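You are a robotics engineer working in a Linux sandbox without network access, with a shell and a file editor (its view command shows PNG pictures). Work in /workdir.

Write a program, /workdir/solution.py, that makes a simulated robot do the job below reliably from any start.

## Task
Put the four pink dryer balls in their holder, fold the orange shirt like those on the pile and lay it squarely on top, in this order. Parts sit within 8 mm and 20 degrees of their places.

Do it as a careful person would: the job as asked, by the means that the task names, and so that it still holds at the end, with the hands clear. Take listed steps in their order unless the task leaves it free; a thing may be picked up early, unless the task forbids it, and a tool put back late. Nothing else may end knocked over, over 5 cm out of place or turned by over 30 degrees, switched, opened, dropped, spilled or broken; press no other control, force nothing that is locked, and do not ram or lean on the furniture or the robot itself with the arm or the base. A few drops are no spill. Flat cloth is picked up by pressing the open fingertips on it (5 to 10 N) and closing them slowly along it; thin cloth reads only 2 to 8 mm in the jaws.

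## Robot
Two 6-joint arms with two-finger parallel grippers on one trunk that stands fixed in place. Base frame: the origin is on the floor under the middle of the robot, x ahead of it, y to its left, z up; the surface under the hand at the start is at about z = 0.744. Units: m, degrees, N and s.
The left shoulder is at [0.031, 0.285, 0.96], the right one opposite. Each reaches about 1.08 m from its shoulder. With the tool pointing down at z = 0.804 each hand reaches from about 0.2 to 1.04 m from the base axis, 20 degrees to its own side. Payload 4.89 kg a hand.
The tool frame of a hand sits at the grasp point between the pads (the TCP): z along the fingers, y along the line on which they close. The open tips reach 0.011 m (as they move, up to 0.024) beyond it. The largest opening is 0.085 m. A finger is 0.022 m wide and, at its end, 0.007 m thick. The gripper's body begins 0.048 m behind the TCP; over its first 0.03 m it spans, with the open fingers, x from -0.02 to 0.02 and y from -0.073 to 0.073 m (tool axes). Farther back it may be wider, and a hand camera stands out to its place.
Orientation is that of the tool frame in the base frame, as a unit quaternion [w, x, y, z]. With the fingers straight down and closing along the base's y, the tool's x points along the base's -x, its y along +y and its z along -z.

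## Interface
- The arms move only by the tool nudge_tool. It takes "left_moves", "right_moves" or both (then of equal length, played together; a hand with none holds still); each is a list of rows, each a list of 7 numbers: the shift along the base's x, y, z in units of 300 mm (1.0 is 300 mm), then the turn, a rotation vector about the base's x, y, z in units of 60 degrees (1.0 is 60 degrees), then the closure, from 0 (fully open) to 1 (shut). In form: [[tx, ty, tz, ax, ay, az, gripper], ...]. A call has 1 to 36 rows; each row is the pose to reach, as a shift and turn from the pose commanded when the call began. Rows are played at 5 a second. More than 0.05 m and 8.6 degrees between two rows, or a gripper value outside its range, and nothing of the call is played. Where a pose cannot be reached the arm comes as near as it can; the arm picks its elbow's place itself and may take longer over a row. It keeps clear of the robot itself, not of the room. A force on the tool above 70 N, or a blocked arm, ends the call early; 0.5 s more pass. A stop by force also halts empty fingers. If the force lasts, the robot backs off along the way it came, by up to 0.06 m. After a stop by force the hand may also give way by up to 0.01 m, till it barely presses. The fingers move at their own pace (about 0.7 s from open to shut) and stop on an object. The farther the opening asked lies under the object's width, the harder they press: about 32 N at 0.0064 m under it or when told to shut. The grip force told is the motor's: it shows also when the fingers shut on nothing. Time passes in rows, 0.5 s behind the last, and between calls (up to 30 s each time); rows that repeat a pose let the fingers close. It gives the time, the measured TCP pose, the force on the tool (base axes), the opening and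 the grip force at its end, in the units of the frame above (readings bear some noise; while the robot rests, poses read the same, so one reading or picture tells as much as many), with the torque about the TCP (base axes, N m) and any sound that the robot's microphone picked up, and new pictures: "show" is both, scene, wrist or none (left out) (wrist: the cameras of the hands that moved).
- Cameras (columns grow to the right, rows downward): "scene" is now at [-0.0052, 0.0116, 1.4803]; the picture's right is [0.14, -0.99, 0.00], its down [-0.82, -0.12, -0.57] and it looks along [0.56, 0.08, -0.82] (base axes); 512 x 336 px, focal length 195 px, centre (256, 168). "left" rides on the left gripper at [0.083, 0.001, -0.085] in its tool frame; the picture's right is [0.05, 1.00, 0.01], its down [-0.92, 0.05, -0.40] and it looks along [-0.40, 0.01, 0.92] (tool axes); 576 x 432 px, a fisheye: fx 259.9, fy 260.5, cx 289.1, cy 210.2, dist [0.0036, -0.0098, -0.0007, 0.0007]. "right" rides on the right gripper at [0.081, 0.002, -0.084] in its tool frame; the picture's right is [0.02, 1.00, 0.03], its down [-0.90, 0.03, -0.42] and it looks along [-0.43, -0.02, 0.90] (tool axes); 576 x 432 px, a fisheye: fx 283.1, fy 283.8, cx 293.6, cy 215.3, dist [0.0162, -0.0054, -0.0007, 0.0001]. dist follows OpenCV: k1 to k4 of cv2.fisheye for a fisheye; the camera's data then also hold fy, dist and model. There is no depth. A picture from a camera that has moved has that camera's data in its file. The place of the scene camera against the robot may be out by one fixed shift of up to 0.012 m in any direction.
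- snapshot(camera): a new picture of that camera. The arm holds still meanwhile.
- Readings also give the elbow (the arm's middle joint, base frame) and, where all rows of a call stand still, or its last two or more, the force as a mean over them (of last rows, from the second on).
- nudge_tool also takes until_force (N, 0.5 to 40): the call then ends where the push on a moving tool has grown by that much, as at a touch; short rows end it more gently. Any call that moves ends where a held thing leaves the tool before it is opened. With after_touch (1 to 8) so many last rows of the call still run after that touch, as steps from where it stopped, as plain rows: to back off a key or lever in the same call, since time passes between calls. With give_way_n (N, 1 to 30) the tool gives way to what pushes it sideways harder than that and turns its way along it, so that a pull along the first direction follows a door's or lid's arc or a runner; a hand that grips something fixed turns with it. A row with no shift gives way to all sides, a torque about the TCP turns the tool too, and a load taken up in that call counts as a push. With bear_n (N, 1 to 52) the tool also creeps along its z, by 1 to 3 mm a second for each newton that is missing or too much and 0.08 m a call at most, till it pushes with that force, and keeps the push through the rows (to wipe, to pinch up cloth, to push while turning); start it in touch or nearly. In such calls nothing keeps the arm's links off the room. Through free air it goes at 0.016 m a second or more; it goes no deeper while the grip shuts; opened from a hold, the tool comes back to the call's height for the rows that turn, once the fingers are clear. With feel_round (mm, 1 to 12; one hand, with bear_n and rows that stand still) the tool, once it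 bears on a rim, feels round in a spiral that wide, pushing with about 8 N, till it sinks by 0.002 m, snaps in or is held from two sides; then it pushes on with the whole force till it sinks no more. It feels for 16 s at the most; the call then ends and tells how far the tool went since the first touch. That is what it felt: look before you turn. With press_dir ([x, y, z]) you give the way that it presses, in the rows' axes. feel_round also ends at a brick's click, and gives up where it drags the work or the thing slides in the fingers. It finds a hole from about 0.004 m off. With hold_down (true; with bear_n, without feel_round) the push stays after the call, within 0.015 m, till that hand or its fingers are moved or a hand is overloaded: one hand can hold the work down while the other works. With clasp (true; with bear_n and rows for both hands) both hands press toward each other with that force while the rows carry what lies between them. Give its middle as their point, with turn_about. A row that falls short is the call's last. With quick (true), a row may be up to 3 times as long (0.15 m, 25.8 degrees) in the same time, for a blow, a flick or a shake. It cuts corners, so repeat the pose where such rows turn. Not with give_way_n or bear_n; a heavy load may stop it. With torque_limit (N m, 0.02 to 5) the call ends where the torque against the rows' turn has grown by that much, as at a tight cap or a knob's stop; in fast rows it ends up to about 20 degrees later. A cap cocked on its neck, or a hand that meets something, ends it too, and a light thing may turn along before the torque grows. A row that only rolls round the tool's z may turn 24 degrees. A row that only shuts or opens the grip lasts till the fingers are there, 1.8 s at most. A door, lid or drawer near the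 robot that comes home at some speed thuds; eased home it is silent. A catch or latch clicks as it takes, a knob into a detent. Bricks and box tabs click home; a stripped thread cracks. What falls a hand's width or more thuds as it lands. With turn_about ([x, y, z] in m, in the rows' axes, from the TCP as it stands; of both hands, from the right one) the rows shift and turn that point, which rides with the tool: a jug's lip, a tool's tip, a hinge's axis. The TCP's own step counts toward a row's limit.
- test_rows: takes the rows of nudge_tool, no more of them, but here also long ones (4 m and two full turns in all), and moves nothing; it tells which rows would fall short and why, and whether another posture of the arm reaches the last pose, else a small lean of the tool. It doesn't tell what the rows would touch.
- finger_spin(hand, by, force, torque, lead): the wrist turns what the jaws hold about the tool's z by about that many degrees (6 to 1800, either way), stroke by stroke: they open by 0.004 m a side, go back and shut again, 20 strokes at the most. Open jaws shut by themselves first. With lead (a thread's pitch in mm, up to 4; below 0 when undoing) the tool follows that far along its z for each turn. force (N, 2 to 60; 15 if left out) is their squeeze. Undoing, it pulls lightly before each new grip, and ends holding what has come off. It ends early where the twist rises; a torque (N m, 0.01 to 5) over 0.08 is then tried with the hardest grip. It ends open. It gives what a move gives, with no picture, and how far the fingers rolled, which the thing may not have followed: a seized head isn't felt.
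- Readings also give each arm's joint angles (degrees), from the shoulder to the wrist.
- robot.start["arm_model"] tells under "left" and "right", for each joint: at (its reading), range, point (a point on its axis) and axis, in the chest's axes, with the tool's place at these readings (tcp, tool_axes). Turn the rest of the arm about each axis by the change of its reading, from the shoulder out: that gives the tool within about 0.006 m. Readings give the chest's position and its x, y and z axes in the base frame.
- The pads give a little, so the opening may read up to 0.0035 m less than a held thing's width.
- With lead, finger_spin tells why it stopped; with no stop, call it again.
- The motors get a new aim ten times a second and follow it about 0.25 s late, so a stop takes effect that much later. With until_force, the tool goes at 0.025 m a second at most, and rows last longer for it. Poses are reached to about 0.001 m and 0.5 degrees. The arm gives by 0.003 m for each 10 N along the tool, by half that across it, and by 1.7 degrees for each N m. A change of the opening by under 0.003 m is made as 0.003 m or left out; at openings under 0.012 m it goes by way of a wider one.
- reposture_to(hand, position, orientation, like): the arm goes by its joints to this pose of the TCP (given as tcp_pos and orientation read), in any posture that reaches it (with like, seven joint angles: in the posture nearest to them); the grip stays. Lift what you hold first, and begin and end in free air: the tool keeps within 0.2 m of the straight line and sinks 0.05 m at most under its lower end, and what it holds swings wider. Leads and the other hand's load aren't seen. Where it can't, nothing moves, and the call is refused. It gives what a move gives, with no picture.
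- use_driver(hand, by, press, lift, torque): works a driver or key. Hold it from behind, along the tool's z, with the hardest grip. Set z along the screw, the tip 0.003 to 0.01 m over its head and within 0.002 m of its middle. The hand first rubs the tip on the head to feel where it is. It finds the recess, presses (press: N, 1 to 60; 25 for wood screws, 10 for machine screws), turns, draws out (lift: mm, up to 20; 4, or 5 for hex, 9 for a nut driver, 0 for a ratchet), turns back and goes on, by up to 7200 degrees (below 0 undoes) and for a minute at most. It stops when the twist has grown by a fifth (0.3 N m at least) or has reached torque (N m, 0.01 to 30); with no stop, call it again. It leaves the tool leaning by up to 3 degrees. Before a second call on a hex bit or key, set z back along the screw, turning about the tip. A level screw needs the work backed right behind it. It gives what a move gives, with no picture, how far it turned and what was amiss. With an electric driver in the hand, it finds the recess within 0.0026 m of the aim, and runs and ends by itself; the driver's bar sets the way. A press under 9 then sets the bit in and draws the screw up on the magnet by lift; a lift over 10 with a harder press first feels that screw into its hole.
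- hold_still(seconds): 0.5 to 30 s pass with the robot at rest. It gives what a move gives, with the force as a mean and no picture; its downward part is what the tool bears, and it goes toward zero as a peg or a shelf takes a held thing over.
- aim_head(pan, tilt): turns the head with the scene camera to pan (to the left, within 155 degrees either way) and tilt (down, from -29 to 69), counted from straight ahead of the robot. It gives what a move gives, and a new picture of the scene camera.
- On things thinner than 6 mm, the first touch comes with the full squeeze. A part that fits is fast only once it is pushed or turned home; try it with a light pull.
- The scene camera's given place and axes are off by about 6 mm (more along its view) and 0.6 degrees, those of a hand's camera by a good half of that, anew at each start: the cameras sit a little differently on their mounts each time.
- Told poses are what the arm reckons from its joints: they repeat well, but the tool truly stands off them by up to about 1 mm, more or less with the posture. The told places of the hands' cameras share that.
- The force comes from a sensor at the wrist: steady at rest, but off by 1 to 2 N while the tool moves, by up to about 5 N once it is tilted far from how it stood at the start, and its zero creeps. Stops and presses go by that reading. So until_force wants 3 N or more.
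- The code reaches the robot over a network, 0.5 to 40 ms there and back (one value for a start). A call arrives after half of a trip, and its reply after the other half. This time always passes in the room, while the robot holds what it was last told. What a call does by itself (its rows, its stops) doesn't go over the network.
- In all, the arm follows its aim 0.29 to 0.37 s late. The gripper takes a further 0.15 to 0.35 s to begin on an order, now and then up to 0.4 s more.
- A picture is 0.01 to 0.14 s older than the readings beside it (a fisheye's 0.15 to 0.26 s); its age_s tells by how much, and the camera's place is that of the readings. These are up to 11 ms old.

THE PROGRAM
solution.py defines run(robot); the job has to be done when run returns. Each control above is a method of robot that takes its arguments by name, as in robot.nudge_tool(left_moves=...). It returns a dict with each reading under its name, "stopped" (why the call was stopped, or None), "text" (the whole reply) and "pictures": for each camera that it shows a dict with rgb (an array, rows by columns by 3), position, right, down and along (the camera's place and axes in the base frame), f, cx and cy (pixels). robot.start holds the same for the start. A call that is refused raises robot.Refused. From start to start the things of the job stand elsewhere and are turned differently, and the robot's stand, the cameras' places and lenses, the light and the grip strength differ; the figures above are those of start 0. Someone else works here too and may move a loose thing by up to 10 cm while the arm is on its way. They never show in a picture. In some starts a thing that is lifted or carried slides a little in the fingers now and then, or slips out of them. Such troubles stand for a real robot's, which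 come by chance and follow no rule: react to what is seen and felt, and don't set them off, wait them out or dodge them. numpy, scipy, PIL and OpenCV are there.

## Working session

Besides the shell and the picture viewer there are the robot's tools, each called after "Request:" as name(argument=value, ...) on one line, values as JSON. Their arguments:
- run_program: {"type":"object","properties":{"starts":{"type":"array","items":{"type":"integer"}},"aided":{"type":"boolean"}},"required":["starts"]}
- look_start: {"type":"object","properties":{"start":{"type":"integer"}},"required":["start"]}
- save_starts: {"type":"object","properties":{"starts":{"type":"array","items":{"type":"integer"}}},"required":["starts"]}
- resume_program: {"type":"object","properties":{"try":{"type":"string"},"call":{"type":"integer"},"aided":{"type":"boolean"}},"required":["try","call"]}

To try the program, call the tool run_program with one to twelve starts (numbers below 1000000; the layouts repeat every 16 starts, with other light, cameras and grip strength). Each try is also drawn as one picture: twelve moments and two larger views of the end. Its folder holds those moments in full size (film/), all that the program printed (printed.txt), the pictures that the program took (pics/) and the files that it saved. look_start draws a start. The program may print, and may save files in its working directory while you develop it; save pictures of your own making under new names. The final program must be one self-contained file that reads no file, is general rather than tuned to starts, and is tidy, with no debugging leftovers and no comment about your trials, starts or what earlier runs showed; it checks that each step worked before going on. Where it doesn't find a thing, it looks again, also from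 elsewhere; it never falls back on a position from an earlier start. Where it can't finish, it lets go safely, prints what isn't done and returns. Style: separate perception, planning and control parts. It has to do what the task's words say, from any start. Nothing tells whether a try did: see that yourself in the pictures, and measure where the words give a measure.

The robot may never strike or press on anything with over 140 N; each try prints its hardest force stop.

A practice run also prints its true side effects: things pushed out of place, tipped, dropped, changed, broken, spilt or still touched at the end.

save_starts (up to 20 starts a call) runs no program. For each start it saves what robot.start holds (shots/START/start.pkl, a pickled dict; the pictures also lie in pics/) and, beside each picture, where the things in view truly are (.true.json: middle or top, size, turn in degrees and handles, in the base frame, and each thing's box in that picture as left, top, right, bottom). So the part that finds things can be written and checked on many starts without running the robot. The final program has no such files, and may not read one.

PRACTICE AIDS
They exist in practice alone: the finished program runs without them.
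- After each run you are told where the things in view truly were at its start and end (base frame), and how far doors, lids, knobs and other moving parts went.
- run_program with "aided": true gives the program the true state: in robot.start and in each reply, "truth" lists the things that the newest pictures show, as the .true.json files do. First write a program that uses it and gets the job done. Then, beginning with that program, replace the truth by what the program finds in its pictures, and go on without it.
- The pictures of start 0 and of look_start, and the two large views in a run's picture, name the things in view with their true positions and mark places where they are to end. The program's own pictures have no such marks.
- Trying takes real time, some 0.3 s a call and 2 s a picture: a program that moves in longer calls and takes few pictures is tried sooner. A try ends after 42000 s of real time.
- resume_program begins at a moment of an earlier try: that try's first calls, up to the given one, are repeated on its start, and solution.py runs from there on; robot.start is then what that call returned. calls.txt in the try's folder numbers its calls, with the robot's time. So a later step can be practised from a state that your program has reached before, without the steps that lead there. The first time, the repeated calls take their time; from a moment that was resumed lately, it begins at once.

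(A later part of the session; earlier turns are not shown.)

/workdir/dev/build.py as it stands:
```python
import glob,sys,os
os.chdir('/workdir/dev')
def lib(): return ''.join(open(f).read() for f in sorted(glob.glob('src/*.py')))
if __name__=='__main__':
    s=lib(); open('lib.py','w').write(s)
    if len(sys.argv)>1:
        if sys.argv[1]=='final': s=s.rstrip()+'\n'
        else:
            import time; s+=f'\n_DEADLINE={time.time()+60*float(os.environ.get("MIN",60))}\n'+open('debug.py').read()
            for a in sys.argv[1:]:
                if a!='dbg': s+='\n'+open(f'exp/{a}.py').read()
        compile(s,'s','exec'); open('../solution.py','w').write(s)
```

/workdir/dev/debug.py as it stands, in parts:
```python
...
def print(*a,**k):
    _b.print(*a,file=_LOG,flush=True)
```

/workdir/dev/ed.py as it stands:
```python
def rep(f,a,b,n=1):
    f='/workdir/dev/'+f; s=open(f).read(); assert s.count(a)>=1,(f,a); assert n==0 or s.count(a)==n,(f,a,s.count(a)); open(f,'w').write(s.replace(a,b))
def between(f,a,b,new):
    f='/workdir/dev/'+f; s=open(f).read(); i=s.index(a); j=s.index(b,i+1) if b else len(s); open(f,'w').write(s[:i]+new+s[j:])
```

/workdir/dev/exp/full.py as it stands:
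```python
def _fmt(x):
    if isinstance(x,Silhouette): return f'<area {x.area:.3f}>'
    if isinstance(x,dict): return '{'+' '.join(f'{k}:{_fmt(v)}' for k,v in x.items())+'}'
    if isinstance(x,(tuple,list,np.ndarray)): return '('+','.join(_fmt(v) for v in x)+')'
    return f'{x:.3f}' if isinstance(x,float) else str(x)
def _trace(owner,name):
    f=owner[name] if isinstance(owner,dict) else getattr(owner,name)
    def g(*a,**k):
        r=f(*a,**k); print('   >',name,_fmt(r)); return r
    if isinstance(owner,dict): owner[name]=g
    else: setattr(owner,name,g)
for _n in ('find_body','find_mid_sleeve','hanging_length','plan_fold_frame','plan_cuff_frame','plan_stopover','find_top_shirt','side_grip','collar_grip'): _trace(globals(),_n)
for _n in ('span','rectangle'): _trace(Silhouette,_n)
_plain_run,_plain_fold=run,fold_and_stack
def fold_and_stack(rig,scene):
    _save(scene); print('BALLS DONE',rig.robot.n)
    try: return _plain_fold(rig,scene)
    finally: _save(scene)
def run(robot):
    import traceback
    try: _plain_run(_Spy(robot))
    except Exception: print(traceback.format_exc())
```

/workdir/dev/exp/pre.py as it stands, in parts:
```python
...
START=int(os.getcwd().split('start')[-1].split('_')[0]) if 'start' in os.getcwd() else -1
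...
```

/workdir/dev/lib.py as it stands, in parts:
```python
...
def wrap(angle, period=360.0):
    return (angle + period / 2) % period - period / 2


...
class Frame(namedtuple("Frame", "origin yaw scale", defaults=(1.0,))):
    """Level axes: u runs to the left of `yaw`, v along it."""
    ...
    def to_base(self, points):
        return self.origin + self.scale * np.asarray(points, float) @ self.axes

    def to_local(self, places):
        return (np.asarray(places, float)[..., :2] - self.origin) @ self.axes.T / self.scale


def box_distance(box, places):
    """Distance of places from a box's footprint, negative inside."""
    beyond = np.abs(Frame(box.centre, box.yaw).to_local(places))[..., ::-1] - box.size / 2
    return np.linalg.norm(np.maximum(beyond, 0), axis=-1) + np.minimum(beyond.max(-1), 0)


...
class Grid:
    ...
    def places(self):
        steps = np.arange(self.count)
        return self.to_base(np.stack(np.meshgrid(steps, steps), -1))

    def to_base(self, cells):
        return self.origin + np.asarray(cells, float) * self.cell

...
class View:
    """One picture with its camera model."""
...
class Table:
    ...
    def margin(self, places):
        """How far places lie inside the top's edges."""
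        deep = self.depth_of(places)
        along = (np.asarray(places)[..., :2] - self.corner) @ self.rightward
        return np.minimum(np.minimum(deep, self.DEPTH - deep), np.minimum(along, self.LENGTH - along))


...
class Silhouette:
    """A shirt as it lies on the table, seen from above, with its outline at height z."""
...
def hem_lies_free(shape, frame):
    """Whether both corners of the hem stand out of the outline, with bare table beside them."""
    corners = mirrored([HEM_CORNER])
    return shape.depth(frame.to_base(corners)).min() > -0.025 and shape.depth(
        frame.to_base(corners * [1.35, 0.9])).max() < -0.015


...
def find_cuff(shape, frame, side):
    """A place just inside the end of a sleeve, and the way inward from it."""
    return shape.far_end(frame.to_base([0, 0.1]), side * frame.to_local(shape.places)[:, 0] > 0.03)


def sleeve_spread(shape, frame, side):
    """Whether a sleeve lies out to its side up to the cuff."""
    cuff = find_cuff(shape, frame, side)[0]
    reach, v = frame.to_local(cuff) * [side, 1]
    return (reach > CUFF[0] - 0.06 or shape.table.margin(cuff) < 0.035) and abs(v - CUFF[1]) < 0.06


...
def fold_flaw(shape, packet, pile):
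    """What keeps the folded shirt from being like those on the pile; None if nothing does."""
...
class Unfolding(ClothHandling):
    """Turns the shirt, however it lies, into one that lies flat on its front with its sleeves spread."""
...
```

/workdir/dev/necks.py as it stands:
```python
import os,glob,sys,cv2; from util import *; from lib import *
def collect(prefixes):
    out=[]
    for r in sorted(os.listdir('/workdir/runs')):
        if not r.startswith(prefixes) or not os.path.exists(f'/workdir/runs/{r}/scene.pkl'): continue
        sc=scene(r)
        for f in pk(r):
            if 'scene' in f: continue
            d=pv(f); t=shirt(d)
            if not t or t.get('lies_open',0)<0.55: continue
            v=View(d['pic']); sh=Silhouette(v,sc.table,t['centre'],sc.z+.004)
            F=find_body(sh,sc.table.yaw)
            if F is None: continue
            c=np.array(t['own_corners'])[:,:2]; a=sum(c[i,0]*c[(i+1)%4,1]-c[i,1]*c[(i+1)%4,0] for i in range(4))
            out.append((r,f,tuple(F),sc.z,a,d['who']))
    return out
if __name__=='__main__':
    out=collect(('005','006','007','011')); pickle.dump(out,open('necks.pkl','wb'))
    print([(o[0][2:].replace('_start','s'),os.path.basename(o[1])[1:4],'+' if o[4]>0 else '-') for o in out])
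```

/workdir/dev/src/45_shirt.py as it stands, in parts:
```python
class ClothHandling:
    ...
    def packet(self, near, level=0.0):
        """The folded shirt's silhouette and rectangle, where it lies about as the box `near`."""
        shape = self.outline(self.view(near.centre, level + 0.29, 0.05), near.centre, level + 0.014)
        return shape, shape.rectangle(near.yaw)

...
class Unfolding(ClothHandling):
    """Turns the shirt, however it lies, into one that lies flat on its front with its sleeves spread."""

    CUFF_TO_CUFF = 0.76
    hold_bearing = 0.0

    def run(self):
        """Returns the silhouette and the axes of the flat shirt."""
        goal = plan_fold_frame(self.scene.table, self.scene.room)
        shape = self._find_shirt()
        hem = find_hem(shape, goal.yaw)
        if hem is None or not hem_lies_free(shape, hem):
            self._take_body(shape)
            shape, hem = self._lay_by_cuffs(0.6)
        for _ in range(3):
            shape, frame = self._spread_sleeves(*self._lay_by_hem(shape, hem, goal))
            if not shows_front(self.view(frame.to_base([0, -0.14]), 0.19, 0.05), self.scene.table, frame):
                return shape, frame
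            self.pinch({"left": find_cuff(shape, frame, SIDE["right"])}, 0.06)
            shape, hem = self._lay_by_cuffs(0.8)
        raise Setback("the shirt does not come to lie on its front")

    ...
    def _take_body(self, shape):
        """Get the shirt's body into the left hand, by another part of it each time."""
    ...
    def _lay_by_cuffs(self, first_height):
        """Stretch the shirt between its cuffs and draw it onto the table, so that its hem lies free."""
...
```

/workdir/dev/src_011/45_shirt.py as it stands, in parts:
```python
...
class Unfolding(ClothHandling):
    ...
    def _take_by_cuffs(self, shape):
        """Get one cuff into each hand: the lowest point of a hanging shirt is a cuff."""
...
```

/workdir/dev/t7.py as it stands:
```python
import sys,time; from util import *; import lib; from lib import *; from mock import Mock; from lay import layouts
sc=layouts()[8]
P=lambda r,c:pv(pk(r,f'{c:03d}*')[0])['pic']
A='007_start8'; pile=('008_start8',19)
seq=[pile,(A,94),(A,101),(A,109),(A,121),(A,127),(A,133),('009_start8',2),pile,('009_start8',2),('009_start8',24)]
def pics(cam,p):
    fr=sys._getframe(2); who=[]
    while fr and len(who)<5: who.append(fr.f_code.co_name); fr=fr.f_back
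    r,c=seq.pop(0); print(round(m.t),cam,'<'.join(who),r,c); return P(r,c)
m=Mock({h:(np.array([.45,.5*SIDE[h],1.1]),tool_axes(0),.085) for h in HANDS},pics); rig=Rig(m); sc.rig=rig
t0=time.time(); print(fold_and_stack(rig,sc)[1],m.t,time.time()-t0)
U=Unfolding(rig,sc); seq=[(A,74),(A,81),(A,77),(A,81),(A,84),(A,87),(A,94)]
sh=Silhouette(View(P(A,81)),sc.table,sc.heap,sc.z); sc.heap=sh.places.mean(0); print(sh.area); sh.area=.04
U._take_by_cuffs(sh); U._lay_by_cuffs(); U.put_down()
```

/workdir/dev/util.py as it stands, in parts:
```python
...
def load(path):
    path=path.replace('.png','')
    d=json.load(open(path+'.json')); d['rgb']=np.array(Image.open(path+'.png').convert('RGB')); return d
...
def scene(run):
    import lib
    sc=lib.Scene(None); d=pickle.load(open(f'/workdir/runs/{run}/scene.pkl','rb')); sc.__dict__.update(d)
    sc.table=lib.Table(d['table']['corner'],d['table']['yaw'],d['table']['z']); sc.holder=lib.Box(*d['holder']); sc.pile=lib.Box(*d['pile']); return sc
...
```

```bash
cd /workdir/dev; python3 - <<'E'
from ed import *
rep('src/45_shirt.py','''        if hem is None or not hem_lies_free(shape, hem):
            self._take_body(shape)
''','''        self.began_at_hem = not self.began_at_hem and hem is not None and hem_lies_free(shape, hem)
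        if not self.began_at_hem:
            self._take_body(shape)
''')
rep('src/45_shirt.py','''    hold_bearing = 0.0
''','''    hold_bearing, began_at_hem = 0.0, False
''')
rep('exp/full.py',"'find_mid_sleeve',","'find_sleeve_end','plan_squaring',")
rep('exp/full.py',"'plan_stopover',","")
rep('exp/full.py',"_plain_run,_plain_fold","""def _logged(name):
    f=globals()[name]
    def g(shape,packet,pile):
        print('   FLAW',name,f(shape,packet,pile),'size',_fmt(packet.size),'pile',_fmt(pile.size),'out',_fmt(float(np.percentile(box_distance(packet,shape.outline),99))),'off',_fmt(Frame(pile.centre,pile.yaw).to_local(packet.centre)),'skew',_fmt(float(wrap(packet.yaw-pile.yaw))))
        return f(shape,packet,pile) if _STRICT else None
    globals()[name]=g
_STRICT=True
_logged('fold_flaw'); _logged('stack_flaw')
_plain_run,_plain_fold""")
open('exp/b12.py','w').write('''_STRICT=False
if START in (21,27,31):
    def find_sleeve_end(shape, frame, side):
        local = frame.to_local(shape.places) * [side, 1]
        across = local[np.abs(local[:, 0] - 0.245) < 0.003, 1]
        return frame.to_base([side * 0.245, max(across.mean(), across.max() - 0.025)])
if START in (23,26):
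    _flips=[True,True]
    def shows_front(*a): return _flips.pop() if _flips else False
''')
rep('t7.py',"(A,109),(A,121)","(A,109),(A,109),(A,109),(A,109),(A,121)")
rep('t7.py',"print(fold_and_stack(rig,sc)[1],","lib.fold_flaw=lib.stack_flaw=lambda *a:print(fold_flaw(*a)); print(fold_and_stack(rig,sc),")
rep('t7.py',"U._take_by_cuffs(sh); U._lay_by_cuffs()","U._take_body(sh); U._lay_by_cuffs(.6)")
E
python3 build.py; grep -n "def find_mid_sleeve" -A8 src_011/12*; python3 t7.py
```

```text
125:def find_mid_sleeve(shape, frame, side, u):
126-    """The middle of a spread sleeve at a distance u from the shirt's middle; None if it isn't spread."""
127-    local = frame.to_local(shape.places) * [side, 1]
128-    across = local[np.abs(local[:, 0] - u) < 0.004, 1]
129-    cuff = find_cuff(shape, frame, side)[0]
130-    reach, v = frame.to_local(cuff) * [side, 1]
131-    whole = reach > CUFF[0] - 0.065 or shape.table.margin(cuff) < 0.035
132-    if not (whole and abs(v - CUFF[1]) < 0.08 and len(across) and -0.09 < across.mean() < 0.025):
133-        return None
2 right look<view<look_at_pile<fold_and_stack<<module> 008_start8 19
4 left look<view<_find_shirt<run<fold_and_stack 007_start8 94
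5 left look<view<_find_shirt<run<fold_and_stack 007_start8 101
23 left look<view<silhouette<_flat_shirt<_lay_by_hem 007_start8 109
33 left look<view<silhouette<_flat_shirt<_spread_sleeves 007_start8 109
43 left look<view<silhouette<_flat_shirt<_spread_sleeves 007_start8 109
53 left look<view<silhouette<_flat_shirt<_spread_sleeves 007_start8 109
55 left look<view<run<fold_and_stack<<module> 007_start8 121
84 left look<view<silhouette<run<fold_and_stack 007_start8 127
101 left look<view<packet<run<fold_and_stack 007_start8 133
the folded shirt is not of the size of those on the pile
103 right look<view<look_at_pile<run<fold_and_stack 009_start8 2
105 right look<view<look_at_pile<run<fold_and_stack 008_start8 19
140 right look<view<packet<_square_up<run 009_start8 2
162 right look<view<packet<_square_up<run 009_start8 24
the folded shirt is not of the size of those on the pile
None 162.40000000000003 2.3280467987060547
0.0/workdir/dev/t7.py:13: RuntimeWarning: Mean of empty slice.
  sh=Silhouette(View(P(A,81)),sc.table,sc.heap,sc.z); sc.heap=sh.places.mean(0); print(sh.area); sh.area=.04
numpy/_core/_methods.py:136: RuntimeWarning: invalid value encountered in divide
  ret = um.true_divide(
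/workdir/dev/lib.py:497: RuntimeWarning: Mean of empty slice.
  offsets = shape.places - shape.places.mean(0)
Traceback (most recent call last):
  File "/workdir/dev/t7.py", line 14, in <module>
    U._take_body(sh); U._lay_by_cuffs(.6); U.put_down()
    ~~~~~~~~~~~~^^^^
  File "/workdir/dev/lib.py", line 1633, in _take_body
    self._take_body_with("left", shape)
    ~~~~~~~~~~~~~~~~~~~~^^^^^^^^^^^^^^^
  File "/workdir/dev/lib.py", line 1639, in _take_body_with
    if any(self._grab_heap(hand, height) for height in heights):
       ~~~^^^^^^^^^^^^^^^^^^^^^^^^^^^^^^^^^^^^^^^^^^^^^^^^^^^^^
  File "/workdir/dev/lib.py", line 1639, in <genexpr>
    if any(self._grab_heap(hand, height) for height in heights):
           ~~~~~~~~~~~~~~~^^^^^^^^^^^^^^
  File "/workdir/dev/lib.py", line 1651, in _grab_heap
    self.travel({hand: Pose(low.pos - 0.13 * low.rot[:, 2], low.rot, FULL_GAP)}, pause(2))
    ~~~~~~~~~~~^^^^^^^^^^^^^^^^^^^^^^^^^^^^^^^^^^^^^^^^^^^^^^^^^^^^^^^^^^^^^^^^^^^^^^^^^^^
  File "/workdir/dev/lib.py", line 1488, in travel
    if not self.rig.travel({**idle, **poses}, self.scene.clear_z, *then):
           ~~~~~~~~~~~~~~~^^^^^^^^^^^^^^^^^^^^^^^^^^^^^^^^^^^^^^^^^^^^^^
  File "/workdir/dev/lib.py", line 1187, in travel
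    return self.move(*legs, *then)
           ~~~~~~~~~^^^^^^^^^^^^^^
  File "/workdir/dev/lib.py", line 1108, in move
    rows, skips = self._rows(legs), 0
                  ~~~~~~~~~~^^^^^^
  File "/workdir/dev/lib.py", line 1126, in _rows
    count = max(leg.rows, int(np.ceil(length / (leg.speed * ROW_TIME))))
                          ~~~^^^^^^^^^^^^^^^^^^^^^^^^^^^^^^^^^^^^^^^^^^
ValueError: cannot convert float NaN to integer
```

```bash
cd /workdir/dev; ls ../runs/011_start8/ | grep -E '^v(07[4-9]|0[89]|10)' | tr '\n' ' '; python3 - <<'E'
from ed import *
between('t7.py','U=Unfolding(','U._take_body','''U=Unfolding(rig,sc); B='011_start8'; seq=[(B,80),(B,78),(B,83),(B,87),(B,90),(B,93),(B,100)]; sc.heap=scene('007_start8').heap
sh=Silhouette(View(P(B,77)),sc.table,sc.heap,sc.z); sc.heap=sh.places.mean(0); print(sh.area)
''')
E
python3 t7.py | tail -9
cat > t13.py <<'E'
from necks import *
for r,f,F,z,a,who in pickle.load(open('necks.pkl','rb')):
    if r[:3]=='011' and '_spread' in who or f.endswith('007_start8/v109_left.pkl'):
        sc=scene(r); F=Frame(*F); sh=Silhouette(View(pv(f)['pic']),sc.table,F.origin,z+.004)
        print(r[4:],[(F.to_local(find_cuff(sh,F,s)[0]).round(3).tolist(),round(float(sc.table.margin(find_cuff(sh,F,s)[0])),2),bool(sleeve_spread(sh,F,s))) for s in(1,-1)])
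E
python3 t13.py
```

```text
v075_right.pkl v077_left.pkl v078_scene.pkl v080_left.pkl v083_scene.pkl v087_left.pkl v090_scene.pkl v093_right.pkl v100_left.pkl v106_left.pkl None 162.40000000000003 2.1818900108337402
0.03202
165 left look<_grab_heap<<genexpr><_take_body_with<_take_body 011_start8 80
166 scene face<_take_cuffs<_lay_by_cuffs<<module> 011_start8 78
169 scene look<_take_cuffs<_lay_by_cuffs<<module> 011_start8 83
176 left look<_take_lowest_point<_take_cuffs<_lay_by_cuffs<<module> 011_start8 87
182 scene look<_take_cuffs<_lay_by_cuffs<<module> 011_start8 90
187 right look<_take_lowest_point<_take_cuffs<_lay_by_cuffs<<module> 011_start8 93
204 left look<view<silhouette<_lay_by_cuffs<<module> 011_start8 100
start8 [([0.375, 0.045], 0.08, False), ([-0.364, 0.021], 0.31, False)]
start0 [([0.37, -0.012], 0.15, True), ([-0.37, -0.012], 0.17, True)]
start1 [([0.282, -0.057], 0.04, False), ([-0.365, -0.013], 0.29, True)]
start1 [([0.356, -0.04], 0.01, True), ([-0.364, 0.01], 0.31, True)]
start11 [([0.377, -0.016], 0.18, True), ([-0.337, -0.061], 0.08, True)]
start12 [([0.359, -0.015], 0.25, True), ([-0.329, -0.032], 0.09, False)]
start12 [([0.359, -0.014], 0.24, True), ([-0.359, -0.026], 0.09, True)]
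start14 [([0.367, -0.019], 0.24, True), ([-0.336, -0.05], 0.09, True)]
start2 [([0.365, -0.018], 0.21, True), ([-0.352, -0.038], 0.09, True)]
start3 [([0.372, -0.008], 0.15, True), ([-0.352, -0.028], 0.1, True)]
start4 [([0.375, -0.033], 0.16, True), ([-0.323, -0.075], 0.06, False)]
start4 [([0.377, -0.032], 0.16, True), ([-0.365, -0.022], 0.1, True)]
start5 [([0.356, -0.022], 0.05, True), ([-0.321, -0.061], 0.13, False)]
start5 [([0.356, -0.025], 0.05, True), ([-0.363, -0.029], 0.15, True)]
start6 [([0.362, -0.012], 0.15, True), ([-0.371, -0.013], 0.23, True)]
start8 [([0.378, -0.019], 0.09, True), ([-0.391, -0.009], 0.28, True)]
start9 [([0.353, -0.017], 0.22, True), ([-0.316, -0.058], 0.1, False)]
start9 [([0.354, -0.015], 0.21, True), ([-0.358, -0.031], 0.11, True)]
```

```bash
cd /workdir/dev; MIN=90 python3 build.py pre full b12; cp -r src src_012
```

```text
(no output)
```

Request:
run_program(starts=[16,17,20,21,22,23,24,26,27,28,29,31], aided=true)

```text
start 16: the program crashed; ended at 513 s after 223 calls; force stops 0; side effects: none; picture: runs/012_start16/film.png
truly, at the start (base frame, m): ball holder middle [0.684, -0.283, 0.757], turned -80.0 degrees; dryer ball middle [0.582, -0.088, 0.768], turned -127.0 degrees; dryer ball middle [0.403, -0.247, 0.768], turned 171.0 degrees; dryer ball middle [0.496, 0.024, 0.768], turned -160.0 degrees; dryer ball middle [0.658, -0.06, 0.768], turned -97.0 degrees; orange toddler shirt middle [0.428, 0.218, 0.768], its own corners (two of the hem, then the upper outer ends) [[0.349, 0.179, 0.746], [0.334, 0.252, 0.747], [0.42, 0.305, 0.747], [0.494, 0.202, 0.745]], the middle of its top edge [0.468, 0.296, 0.76], 20% lying open; folded toddler shirt middle [0.486, -0.468, 0.804]; folded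 toddler shirt middle [0.491, -0.464, 0.78]; folded toddler shirt middle [0.482, -0.465, 0.756]
truly, at the end (base frame, m): ball holder middle [0.684, -0.283, 0.757], turned -80.0 degrees; dryer ball middle [0.705, -0.252, 0.772], turned 179.0 degrees; dryer ball middle [0.651, -0.256, 0.772], turned 138.0 degrees; dryer ball middle [0.664, -0.316, 0.773], turned 137.0 degrees; dryer ball middle [0.718, -0.305, 0.772], turned -151.0 degrees; orange toddler shirt middle [0.703, 0.125, 0.755], its own corners (two of the hem, then the upper outer ends) [[0.803, 0.146, 0.756], [0.767, 0.043, 0.76], [0.586, 0.168, 0.75], [0.601, 0.159, 0.75]], the middle of its top edge [0.528, 0.199, 0.746], 40% lying open; folded toddler shirt middle [0.486, -0.468, 0.804]; folded toddler shirt middle [0.491, -0.464, 0.78]; folded toddler shirt middle [0.482, -0.465, 0.756]
development deadline

start 17: the program ran to its end; ended at 345 s after 161 calls; force stops 0; side effects: none; picture: runs/012_start17/film.png
truly, at the start (base frame, m): ball holder middle [0.713, -0.719, 0.749], turned 107.0 degrees; dryer ball middle [0.573, -0.56, 0.761], turned -115.0 degrees; dryer ball middle [0.373, -0.556, 0.761], turned 138.0 degrees; dryer ball middle [0.481, -0.599, 0.761], turned -22.0 degrees; dryer ball middle [0.409, -0.36, 0.761], turned -51.0 degrees; orange toddler shirt middle [0.709, -0.17, 0.76], its own corners (two of the hem, then the upper outer ends) [[0.644, -0.11, 0.738], [0.707, -0.07, 0.739], [0.787, -0.132, 0.739], [0.717, -0.237, 0.738]], the middle of its top edge [0.796, -0.181, 0.752], 20% lying open; folded toddler shirt middle [0.274, -0.743, 0.796]; folded toddler shirt middle [0.28, -0.741, 0.772]
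truly, at the end (base frame, m): ball holder middle [0.714, -0.718, 0.749], turned 107.0 degrees; dryer ball middle [0.751, -0.733, 0.766], turned -117.0 degrees; dryer ball middle [0.698, -0.752, 0.766], turned -166.0 degrees; dryer ball middle [0.737, -0.679, 0.765], turned -10.0 degrees; dryer ball middle [0.679, -0.699, 0.765], turned -77.0 degrees; orange toddler shirt middle [0.276, -0.729, 0.827], its own corners (two of the hem, then the upper outer ends) [[0.288, -0.682, 0.816], [0.243, -0.748, 0.826], [0.256, -0.75, 0.831], [0.282, -0.751, 0.838]], the middle of its top edge [0.303, -0.802, 0.834], 17% lying open; dryer sheets box middle [0.601, -1.116, 0.777], turned -94.0 degrees

start 20: the program ran to its end; ended at 350 s after 162 calls; force stops 0; side effects: none; picture: runs/012_start20/film.png
truly, at the start (base frame, m): ball holder middle [0.969, -0.306, 0.761], turned -117.0 degrees; dryer ball middle [0.683, -0.09, 0.773], turned -77.0 degrees; dryer ball middle [0.778, -0.166, 0.773], turned -97.0 degrees; dryer ball middle [0.918, -0.033, 0.773], turned 178.0 degrees; dryer ball middle [0.773, -0.071, 0.773], turned -17.0 degrees; orange toddler shirt middle [0.711, 0.249, 0.771], its own corners (two of the hem, then the upper outer ends) [[0.622, 0.24, 0.75], [0.634, 0.314, 0.751], [0.733, 0.333, 0.751], [0.766, 0.21, 0.749]], the middle of its top edge [0.776, 0.307, 0.764], 20% lying open; folded toddler shirt middle [0.669, -0.382, 0.808]; folded toddler shirt middle [0.674, -0.379, 0.783]; folded toddler shirt middle [0.666, -0.378, 0.76]
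truly, at the end (base frame, m): ball holder middle [0.968, -0.306, 0.761], turned -117.0 degrees; dryer ball middle [0.926, -0.319, 0.777], turned -80.0 degrees; dryer ball middle [1.008, -0.289, 0.777], turned -40.0 degrees; dryer ball middle [0.979, -0.343, 0.777], turned 172.0 degrees; dryer ball middle [0.96, -0.264, 0.777], turned -15.0 degrees; orange toddler shirt middle [0.651, -0.361, 0.834], its own corners (two of the hem, then the upper outer ends) [[0.7, -0.348, 0.832], [0.604, -0.398, 0.837], [0.634, -0.416, 0.837], [0.664, -0.37, 0.84]], the middle of its top edge [0.682, -0.424, 0.833], 25% lying open; dryer sheets box middle [1.19, -0.48, 0.791], turned -101.0 degrees; folded toddler shirt middle [0.67, -0.383, 0.805]; linen water bottle middle [1.157, -0.606, 0.832], turned -36.0 degrees; folded toddler shirt middle [0.675, -0.38, 0.782]; folded toddler shirt middle [0.666, -0.379, 0.759]

start 21: the program crashed; ended at 548 s after 226 calls; force stops 0; side effects: none; picture: runs/012_start21/film.png
truly, at the start (base frame, m): ball holder middle [0.926, -0.492, 0.743], turned -158.0 degrees; dryer ball middle [0.711, -0.198, 0.754], turned -11.0 degrees; dryer ball middle [0.836, -0.13, 0.754], turned 171.0 degrees; dryer ball middle [0.78, -0.228, 0.754], turned 66.0 degrees; dryer ball middle [0.625, -0.197, 0.754], turned -25.0 degrees; orange toddler shirt middle [0.743, 0.158, 0.754], its own corners (two of the hem, then the upper outer ends) [[0.658, 0.182, 0.732], [0.696, 0.246, 0.733], [0.795, 0.227, 0.733], [0.781, 0.102, 0.731]], the middle of its top edge [0.825, 0.188, 0.746], 20% lying open; folded toddler shirt middle [0.66, -0.368, 0.79]; folded toddler shirt middle [0.662, -0.362, 0.766]; folded toddler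 shirt middle [0.656, -0.368, 0.742]
truly, at the end (base frame, m): ball holder middle [0.926, -0.492, 0.743], turned -158.0 degrees; dryer ball middle [0.938, -0.456, 0.758], turned -66.0 degrees; dryer ball middle [0.907, -0.528, 0.758], turned 145.0 degrees; dryer ball middle [0.961, -0.509, 0.758], turned 27.0 degrees; dryer ball middle [0.888, -0.473, 0.758], turned -104.0 degrees; orange toddler shirt middle [0.785, 0.116, 0.742], its own corners (two of the hem, then the upper outer ends) [[0.728, 0.107, 0.751], [0.805, 0.153, 0.746], [0.674, 0.13, 0.735], [0.677, 0.132, 0.739]], the middle of its top edge [0.631, 0.165, 0.732], 40% lying open; folded toddler shirt middle [0.66, -0.368, 0.79]; folded toddler shirt middle [0.662, -0.362, 0.766]; folded toddler shirt middle [0.656, -0.368, 0.742]
development deadline

start 22: the program ran to its end; ended at 355 s after 164 calls; force stops 0; side effects: none; picture: runs/012_start22/film.png
truly, at the start (base frame, m): ball holder middle [0.731, -0.234, 0.751], turned -97.0 degrees; dryer ball middle [0.556, -0.113, 0.762], turned 97.0 degrees; dryer ball middle [0.586, -0.024, 0.762], turned 163.0 degrees; dryer ball middle [0.488, -0.012, 0.762], turned -6.0 degrees; dryer ball middle [0.347, -0.155, 0.762], turned -15.0 degrees; orange toddler shirt middle [0.373, 0.31, 0.762], its own corners (two of the hem, then the upper outer ends) [[0.292, 0.274, 0.741], [0.28, 0.348, 0.742], [0.369, 0.397, 0.741], [0.438, 0.29, 0.74]], the middle of its top edge [0.417, 0.385, 0.755], 20% lying open; folded toddler shirt middle [0.394, -0.337, 0.799]; folded toddler shirt middle [0.393, -0.331, 0.774]; folded toddler shirt middle [0.39, -0.339, 0.751]
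truly, at the end (base frame, m): ball holder middle [0.731, -0.234, 0.751], turned -97.0 degrees; dryer ball middle [0.76, -0.208, 0.766], turned 116.0 degrees; dryer ball middle [0.752, -0.265, 0.766], turned 169.0 degrees; dryer ball middle [0.711, -0.203, 0.766], turned -6.0 degrees; dryer ball middle [0.699, -0.255, 0.767], turned -34.0 degrees; orange toddler shirt middle [0.378, -0.342, 0.825], its own corners (two of the hem, then the upper outer ends) [[0.4, -0.29, 0.819], [0.431, -0.359, 0.818], [0.425, -0.361, 0.828], [0.387, -0.31, 0.832]], the middle of its top edge [0.456, -0.322, 0.826], 21% lying open; dryer sheets box middle [0.907, -0.478, 0.78], turned -105.0 degrees; folded toddler shirt middle [0.394, -0.337, 0.797]; folded toddler shirt middle [0.393, -0.331, 0.774]; folded toddler shirt middle [0.39, -0.339, 0.75]

start 23: the program ran to its end; ended at 534 s after 219 calls; force stops 0; side effects: none; picture: runs/012_start23/film.png
truly, at the start (base frame, m): ball holder middle [0.724, -0.264, 0.756], turned -169.0 degrees; dryer ball middle [0.691, -0.062, 0.767], turned -5.0 degrees; dryer ball middle [0.638, 0.041, 0.767], turned 153.0 degrees; dryer ball middle [0.571, -0.085, 0.767], turned -133.0 degrees; dryer ball middle [0.392, -0.091, 0.767], turned 54.0 degrees; orange toddler shirt middle [0.468, 0.377, 0.766], its own corners (two of the hem, then the upper outer ends) [[0.398, 0.323, 0.745], [0.369, 0.392, 0.746], [0.444, 0.46, 0.745], [0.536, 0.373, 0.744]], the middle of its top edge [0.493, 0.461, 0.758], 20% lying open; folded toddler shirt middle [0.517, -0.346, 0.803]; folded toddler shirt middle [0.523, -0.343, 0.778]; folded toddler shirt middle [0.514, -0.342, 0.755]
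truly, at the end (base frame, m): ball holder middle [0.725, -0.264, 0.756], turned -169.0 degrees; dryer ball middle [0.752, -0.23, 0.771], turned -52.0 degrees; dryer ball middle [0.688, -0.245, 0.771], turned 99.0 degrees; dryer ball middle [0.754, -0.285, 0.771], turned 173.0 degrees; dryer ball middle [0.699, -0.296, 0.771], turned -6.0 degrees; orange toddler shirt middle [0.497, -0.329, 0.831], its own corners (two of the hem, then the upper outer ends) [[0.563, -0.334, 0.83], [0.479, -0.374, 0.831], [0.486, -0.384, 0.831], [0.499, -0.35, 0.846]], the middle of its top edge [0.549, -0.395, 0.823], 23% lying open; folded toddler shirt middle [0.517, -0.346, 0.801]; folded toddler shirt middle [0.523, -0.343, 0.777]; folded toddler shirt middle [0.514, -0.342, 0.754]; dryer sheets box middle [1.073, -0.391, 0.788], turned -130.0 degrees; linen water bottle middle [1.096, -0.543, 0.839], turned -82.0 degrees

start 24: the program ran to its end; ended at 334 s after 153 calls; force stops 0; side effects: none; picture: runs/012_start24/film.png
truly, at the start (base frame, m): ball holder middle [0.824, -0.499, 0.75], turned -24.0 degrees; dryer ball middle [0.657, -0.349, 0.763], turned 97.0 degrees; dryer ball middle [0.607, -0.296, 0.763], turned -33.0 degrees; dryer ball middle [0.463, -0.311, 0.763], turned -7.0 degrees; dryer ball middle [0.851, -0.298, 0.763], turned -106.0 degrees; orange toddler shirt middle [0.549, 0.108, 0.759], its own corners (two of the hem, then the upper outer ends) [[0.461, 0.115, 0.738], [0.485, 0.185, 0.739], [0.586, 0.187, 0.738], [0.597, 0.061, 0.737]], the middle of its top edge [0.624, 0.155, 0.752], 20% lying open; folded toddler shirt middle [0.495, -0.55, 0.796]; folded toddler shirt middle [0.493, -0.544, 0.771]; folded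 toddler shirt middle [0.49, -0.552, 0.748]
truly, at the end (base frame, m): ball holder middle [0.824, -0.499, 0.75], turned -24.0 degrees; dryer ball middle [0.838, -0.536, 0.767], turned 131.0 degrees; dryer ball middle [0.811, -0.456, 0.767], turned -10.0 degrees; dryer ball middle [0.784, -0.52, 0.768], turned 15.0 degrees; dryer ball middle [0.864, -0.483, 0.767], turned -92.0 degrees; orange toddler shirt middle [0.479, -0.555, 0.822], its own corners (two of the hem, then the upper outer ends) [[0.494, -0.512, 0.814], [0.512, -0.585, 0.822], [0.525, -0.567, 0.827], [0.504, -0.513, 0.823]], the middle of its top edge [0.558, -0.532, 0.815], 22% lying open; dryer sheets box middle [0.987, -0.709, 0.781], turned -108.0 degrees; linen water bottle middle [0.935, -0.874, 0.821], turned -127.0 degrees; folded toddler shirt middle [0.495, -0.55, 0.794]; folded toddler shirt middle [0.493, -0.544, 0.771]; folded toddler shirt middle [0.49, -0.552, 0.747]

start 26: the program ran to its end; ended at 552 s after 228 calls; force stops 0; side effects: none; picture: runs/012_start26/film.png
truly, at the start (base frame, m): ball holder middle [0.953, -0.386, 0.75], turned 41.0 degrees; dryer ball middle [0.736, 0.025, 0.762], turned -5.0 degrees; dryer ball middle [0.825, -0.167, 0.762], turned -126.0 degrees; dryer ball middle [0.727, -0.095, 0.762], turned -161.0 degrees; dryer ball middle [0.452, -0.058, 0.762], turned 140.0 degrees; orange toddler shirt middle [0.651, 0.229, 0.76], its own corners (two of the hem, then the upper outer ends) [[0.572, 0.188, 0.739], [0.556, 0.261, 0.74], [0.641, 0.315, 0.739], [0.717, 0.214, 0.738]], the middle of its top edge [0.69, 0.308, 0.752], 20% lying open; folded toddler shirt middle [0.582, -0.39, 0.797]; folded toddler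 shirt middle [0.579, -0.384, 0.772]; folded toddler shirt middle [0.578, -0.392, 0.749]
truly, at the end (base frame, m): ball holder middle [0.953, -0.386, 0.75], turned 41.0 degrees; dryer ball middle [0.949, -0.434, 0.766], turned -37.0 degrees; dryer ball middle [0.999, -0.39, 0.766], turned -139.0 degrees; dryer ball middle [0.955, -0.339, 0.767], turned 179.0 degrees; dryer ball middle [0.904, -0.382, 0.768], turned 106.0 degrees; orange toddler shirt middle [0.556, -0.4, 0.823], its own corners (two of the hem, then the upper outer ends) [[0.604, -0.338, 0.823], [0.601, -0.428, 0.823], [0.604, -0.413, 0.832], [0.557, -0.386, 0.837]], the middle of its top edge [0.617, -0.339, 0.826], 23% lying open; dryer sheets box middle [1.121, -0.487, 0.782], turned -111.0 degrees; linen water bottle middle [1.099, -0.672, 0.83], turned -130.0 degrees; folded toddler shirt middle [0.583, -0.389, 0.795]; folded toddler shirt middle [0.58, -0.384, 0.771]; folded toddler shirt middle [0.578, -0.392, 0.748]

start 27: the program ran to its end; ended at 342 s after 161 calls; force stops 0; side effects: none; picture: runs/012_start27/film.png
truly, at the start (base frame, m): ball holder middle [0.836, -0.477, 0.758], turned 98.0 degrees; dryer ball middle [0.779, -0.103, 0.77], turned -115.0 degrees; dryer ball middle [0.607, 0.017, 0.77], turned -54.0 degrees; dryer ball middle [0.774, -0.199, 0.77], turned -152.0 degrees; dryer ball middle [0.801, -0.357, 0.77], turned -6.0 degrees; orange toddler shirt middle [0.772, 0.292, 0.767], its own corners (two of the hem, then the upper outer ends) [[0.684, 0.282, 0.746], [0.695, 0.356, 0.747], [0.794, 0.376, 0.746], [0.828, 0.255, 0.745]], the middle of its top edge [0.837, 0.352, 0.76], 20% lying open; folded toddler shirt middle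 [0.621, -0.422, 0.804]; folded toddler shirt middle [0.623, -0.416, 0.779]; folded toddler shirt middle [0.616, -0.421, 0.756]
truly, at the end (base frame, m): ball holder middle [0.836, -0.477, 0.758], turned 98.0 degrees; dryer ball middle [0.805, -0.513, 0.774], turned -158.0 degrees; dryer ball middle [0.803, -0.449, 0.774], turned -119.0 degrees; dryer ball middle [0.864, -0.445, 0.775], turned 136.0 degrees; dryer ball middle [0.871, -0.507, 0.774], turned 17.0 degrees; orange toddler shirt middle [0.6, -0.429, 0.834], its own corners (two of the hem, then the upper outer ends) [[0.569, -0.369, 0.826], [0.596, -0.461, 0.82], [0.629, -0.48, 0.831], [0.644, -0.432, 0.823]], the middle of its top edge [0.69, -0.436, 0.824], 20% lying open; dryer sheets box middle [1.121, -0.533, 0.783], turned -95.0 degrees; linen water bottle middle [1.069, -0.681, 0.831], turned -111.0 degrees; folded toddler shirt middle [0.621, -0.422, 0.802]; folded toddler shirt middle [0.623, -0.416, 0.778]; folded toddler shirt middle [0.616, -0.421, 0.755]

start 28: the program crashed; ended at 561 s after 246 calls; force stops 0; side effects: tot shirt is still touched; picture: runs/012_start28/film.png
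truly, at the start (base frame, m): ball holder middle [0.984, -0.162, 0.749], turned 96.0 degrees; dryer ball middle [0.754, 0.08, 0.76], turned 12.0 degrees; dryer ball middle [0.699, 0.208, 0.76], turned 135.0 degrees; dryer ball middle [0.923, 0.145, 0.76], turned -153.0 degrees; dryer ball middle [0.835, -0.022, 0.76], turned -110.0 degrees; orange toddler shirt middle [0.621, 0.353, 0.759], its own corners (two of the hem, then the upper outer ends) [[0.534, 0.336, 0.738], [0.539, 0.411, 0.739], [0.636, 0.439, 0.738], [0.68, 0.32, 0.737]], the middle of its top edge [0.681, 0.417, 0.751], 20% lying open; folded toddler shirt middle [0.806, -0.315, 0.796]; folded toddler shirt middle [0.8, -0.314, 0.771]; folded toddler shirt middle [0.806, -0.32, 0.747]
truly, at the end (base frame, m): ball holder middle [0.994, -0.162, 0.749], turned 97.0 degrees; dryer ball middle [0.963, -0.132, 0.765], turned 37.0 degrees; dryer ball middle [0.972, -0.197, 0.765], turned 64.0 degrees; dryer ball middle [1.025, -0.185, 0.765], turned -142.0 degrees; dryer ball middle [1.022, -0.125, 0.766], turned -90.0 degrees; orange toddler shirt middle [0.753, 0.201, 0.746], its own corners (two of the hem, then the upper outer ends) [[0.826, 0.249, 0.752], [0.794, 0.143, 0.759], [0.618, 0.193, 0.744], [0.631, 0.215, 0.751]], the middle of its top edge [0.573, 0.235, 0.737], 45% lying open
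development deadline

start 29: the program ran to its end; ended at 333 s after 153 calls; force stops 0; side effects: none; picture: runs/012_start29/film.png
truly, at the start (base frame, m): ball holder middle [0.891, -0.342, 0.751], turned 47.0 degrees; dryer ball middle [0.728, -0.075, 0.763], turned -41.0 degrees; dryer ball middle [0.537, -0.139, 0.763], turned 103.0 degrees; dryer ball middle [0.688, -0.281, 0.763], turned 92.0 degrees; dryer ball middle [0.586, -0.248, 0.763], turned 153.0 degrees; orange toddler shirt middle [0.663, 0.139, 0.761], its own corners (two of the hem, then the upper outer ends) [[0.579, 0.111, 0.74], [0.574, 0.185, 0.741], [0.666, 0.226, 0.74], [0.725, 0.114, 0.739]], the middle of its top edge [0.713, 0.211, 0.754], 20% lying open; folded toddler shirt middle [0.515, -0.5, 0.798]; folded toddler shirt middle [0.511, -0.494, 0.773]; folded toddler shirt middle [0.511, -0.503, 0.75]
truly, at the end (base frame, m): ball holder middle [0.891, -0.342, 0.751], turned 47.0 degrees; dryer ball middle [0.887, -0.301, 0.767], turned -61.0 degrees; dryer ball middle [0.851, -0.346, 0.767], turned 84.0 degrees; dryer ball middle [0.933, -0.344, 0.767], turned 89.0 degrees; dryer ball middle [0.892, -0.382, 0.767], turned 153.0 degrees; orange toddler shirt middle [0.499, -0.514, 0.824], its own corners (two of the hem, then the upper outer ends) [[0.522, -0.477, 0.814], [0.533, -0.542, 0.82], [0.531, -0.514, 0.832], [0.509, -0.454, 0.832]], the middle of its top edge [0.568, -0.471, 0.819], 22% lying open; dryer sheets box middle [0.956, -0.704, 0.78], turned -102.0 degrees

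start 31: the program ran to its end; ended at 311 s after 201 calls; force stops 0; side effects: tot shirt on the floor; picture: runs/012_start31/film.png
truly, at the start (base frame, m): ball holder middle [0.976, -0.068, 0.751], turned -109.0 degrees; dryer ball middle [0.911, 0.183, 0.763], turned -149.0 degrees; dryer ball middle [0.774, 0.227, 0.763], turned -154.0 degrees; dryer ball middle [0.806, 0.098, 0.763], turned -76.0 degrees; dryer ball middle [0.643, 0.293, 0.763], turned 5.0 degrees; orange toddler shirt middle [0.621, 0.543, 0.76], its own corners (two of the hem, then the upper outer ends) [[0.536, 0.52, 0.739], [0.535, 0.595, 0.74], [0.63, 0.629, 0.739], [0.682, 0.514, 0.738]], the middle of its top edge [0.677, 0.611, 0.753], 20% lying open; folded toddler shirt middle [0.643, -0.087, 0.797]; folded toddler shirt middle [0.648, -0.083, 0.772]; folded toddler shirt middle [0.64, -0.084, 0.749]
truly, at the end (base frame, m): ball holder middle [0.976, -0.068, 0.751], turned -109.0 degrees; dryer ball middle [0.996, -0.113, 0.769], turned -159.0 degrees; dryer ball middle [0.954, -0.026, 0.768], turned -161.0 degrees; dryer ball middle [1.018, -0.054, 0.768], turned -81.0 degrees; dryer ball middle [0.94, -0.089, 0.769], turned -23.0 degrees; orange toddler shirt middle [0.45, 0.295, 0.014], its own corners (two of the hem, then the upper outer ends) [[0.553, 0.276, 0.002], [0.419, 0.232, 0.048], [0.448, 0.281, -0.002], [0.494, 0.239, 0.013]], the middle of its top edge [0.538, 0.314, 0.001], 27% lying open; folded toddler shirt middle [0.643, -0.087, 0.797]; folded toddler shirt middle [0.648, -0.083, 0.772]; folded toddler shirt middle [0.64, -0.084, 0.749]
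```

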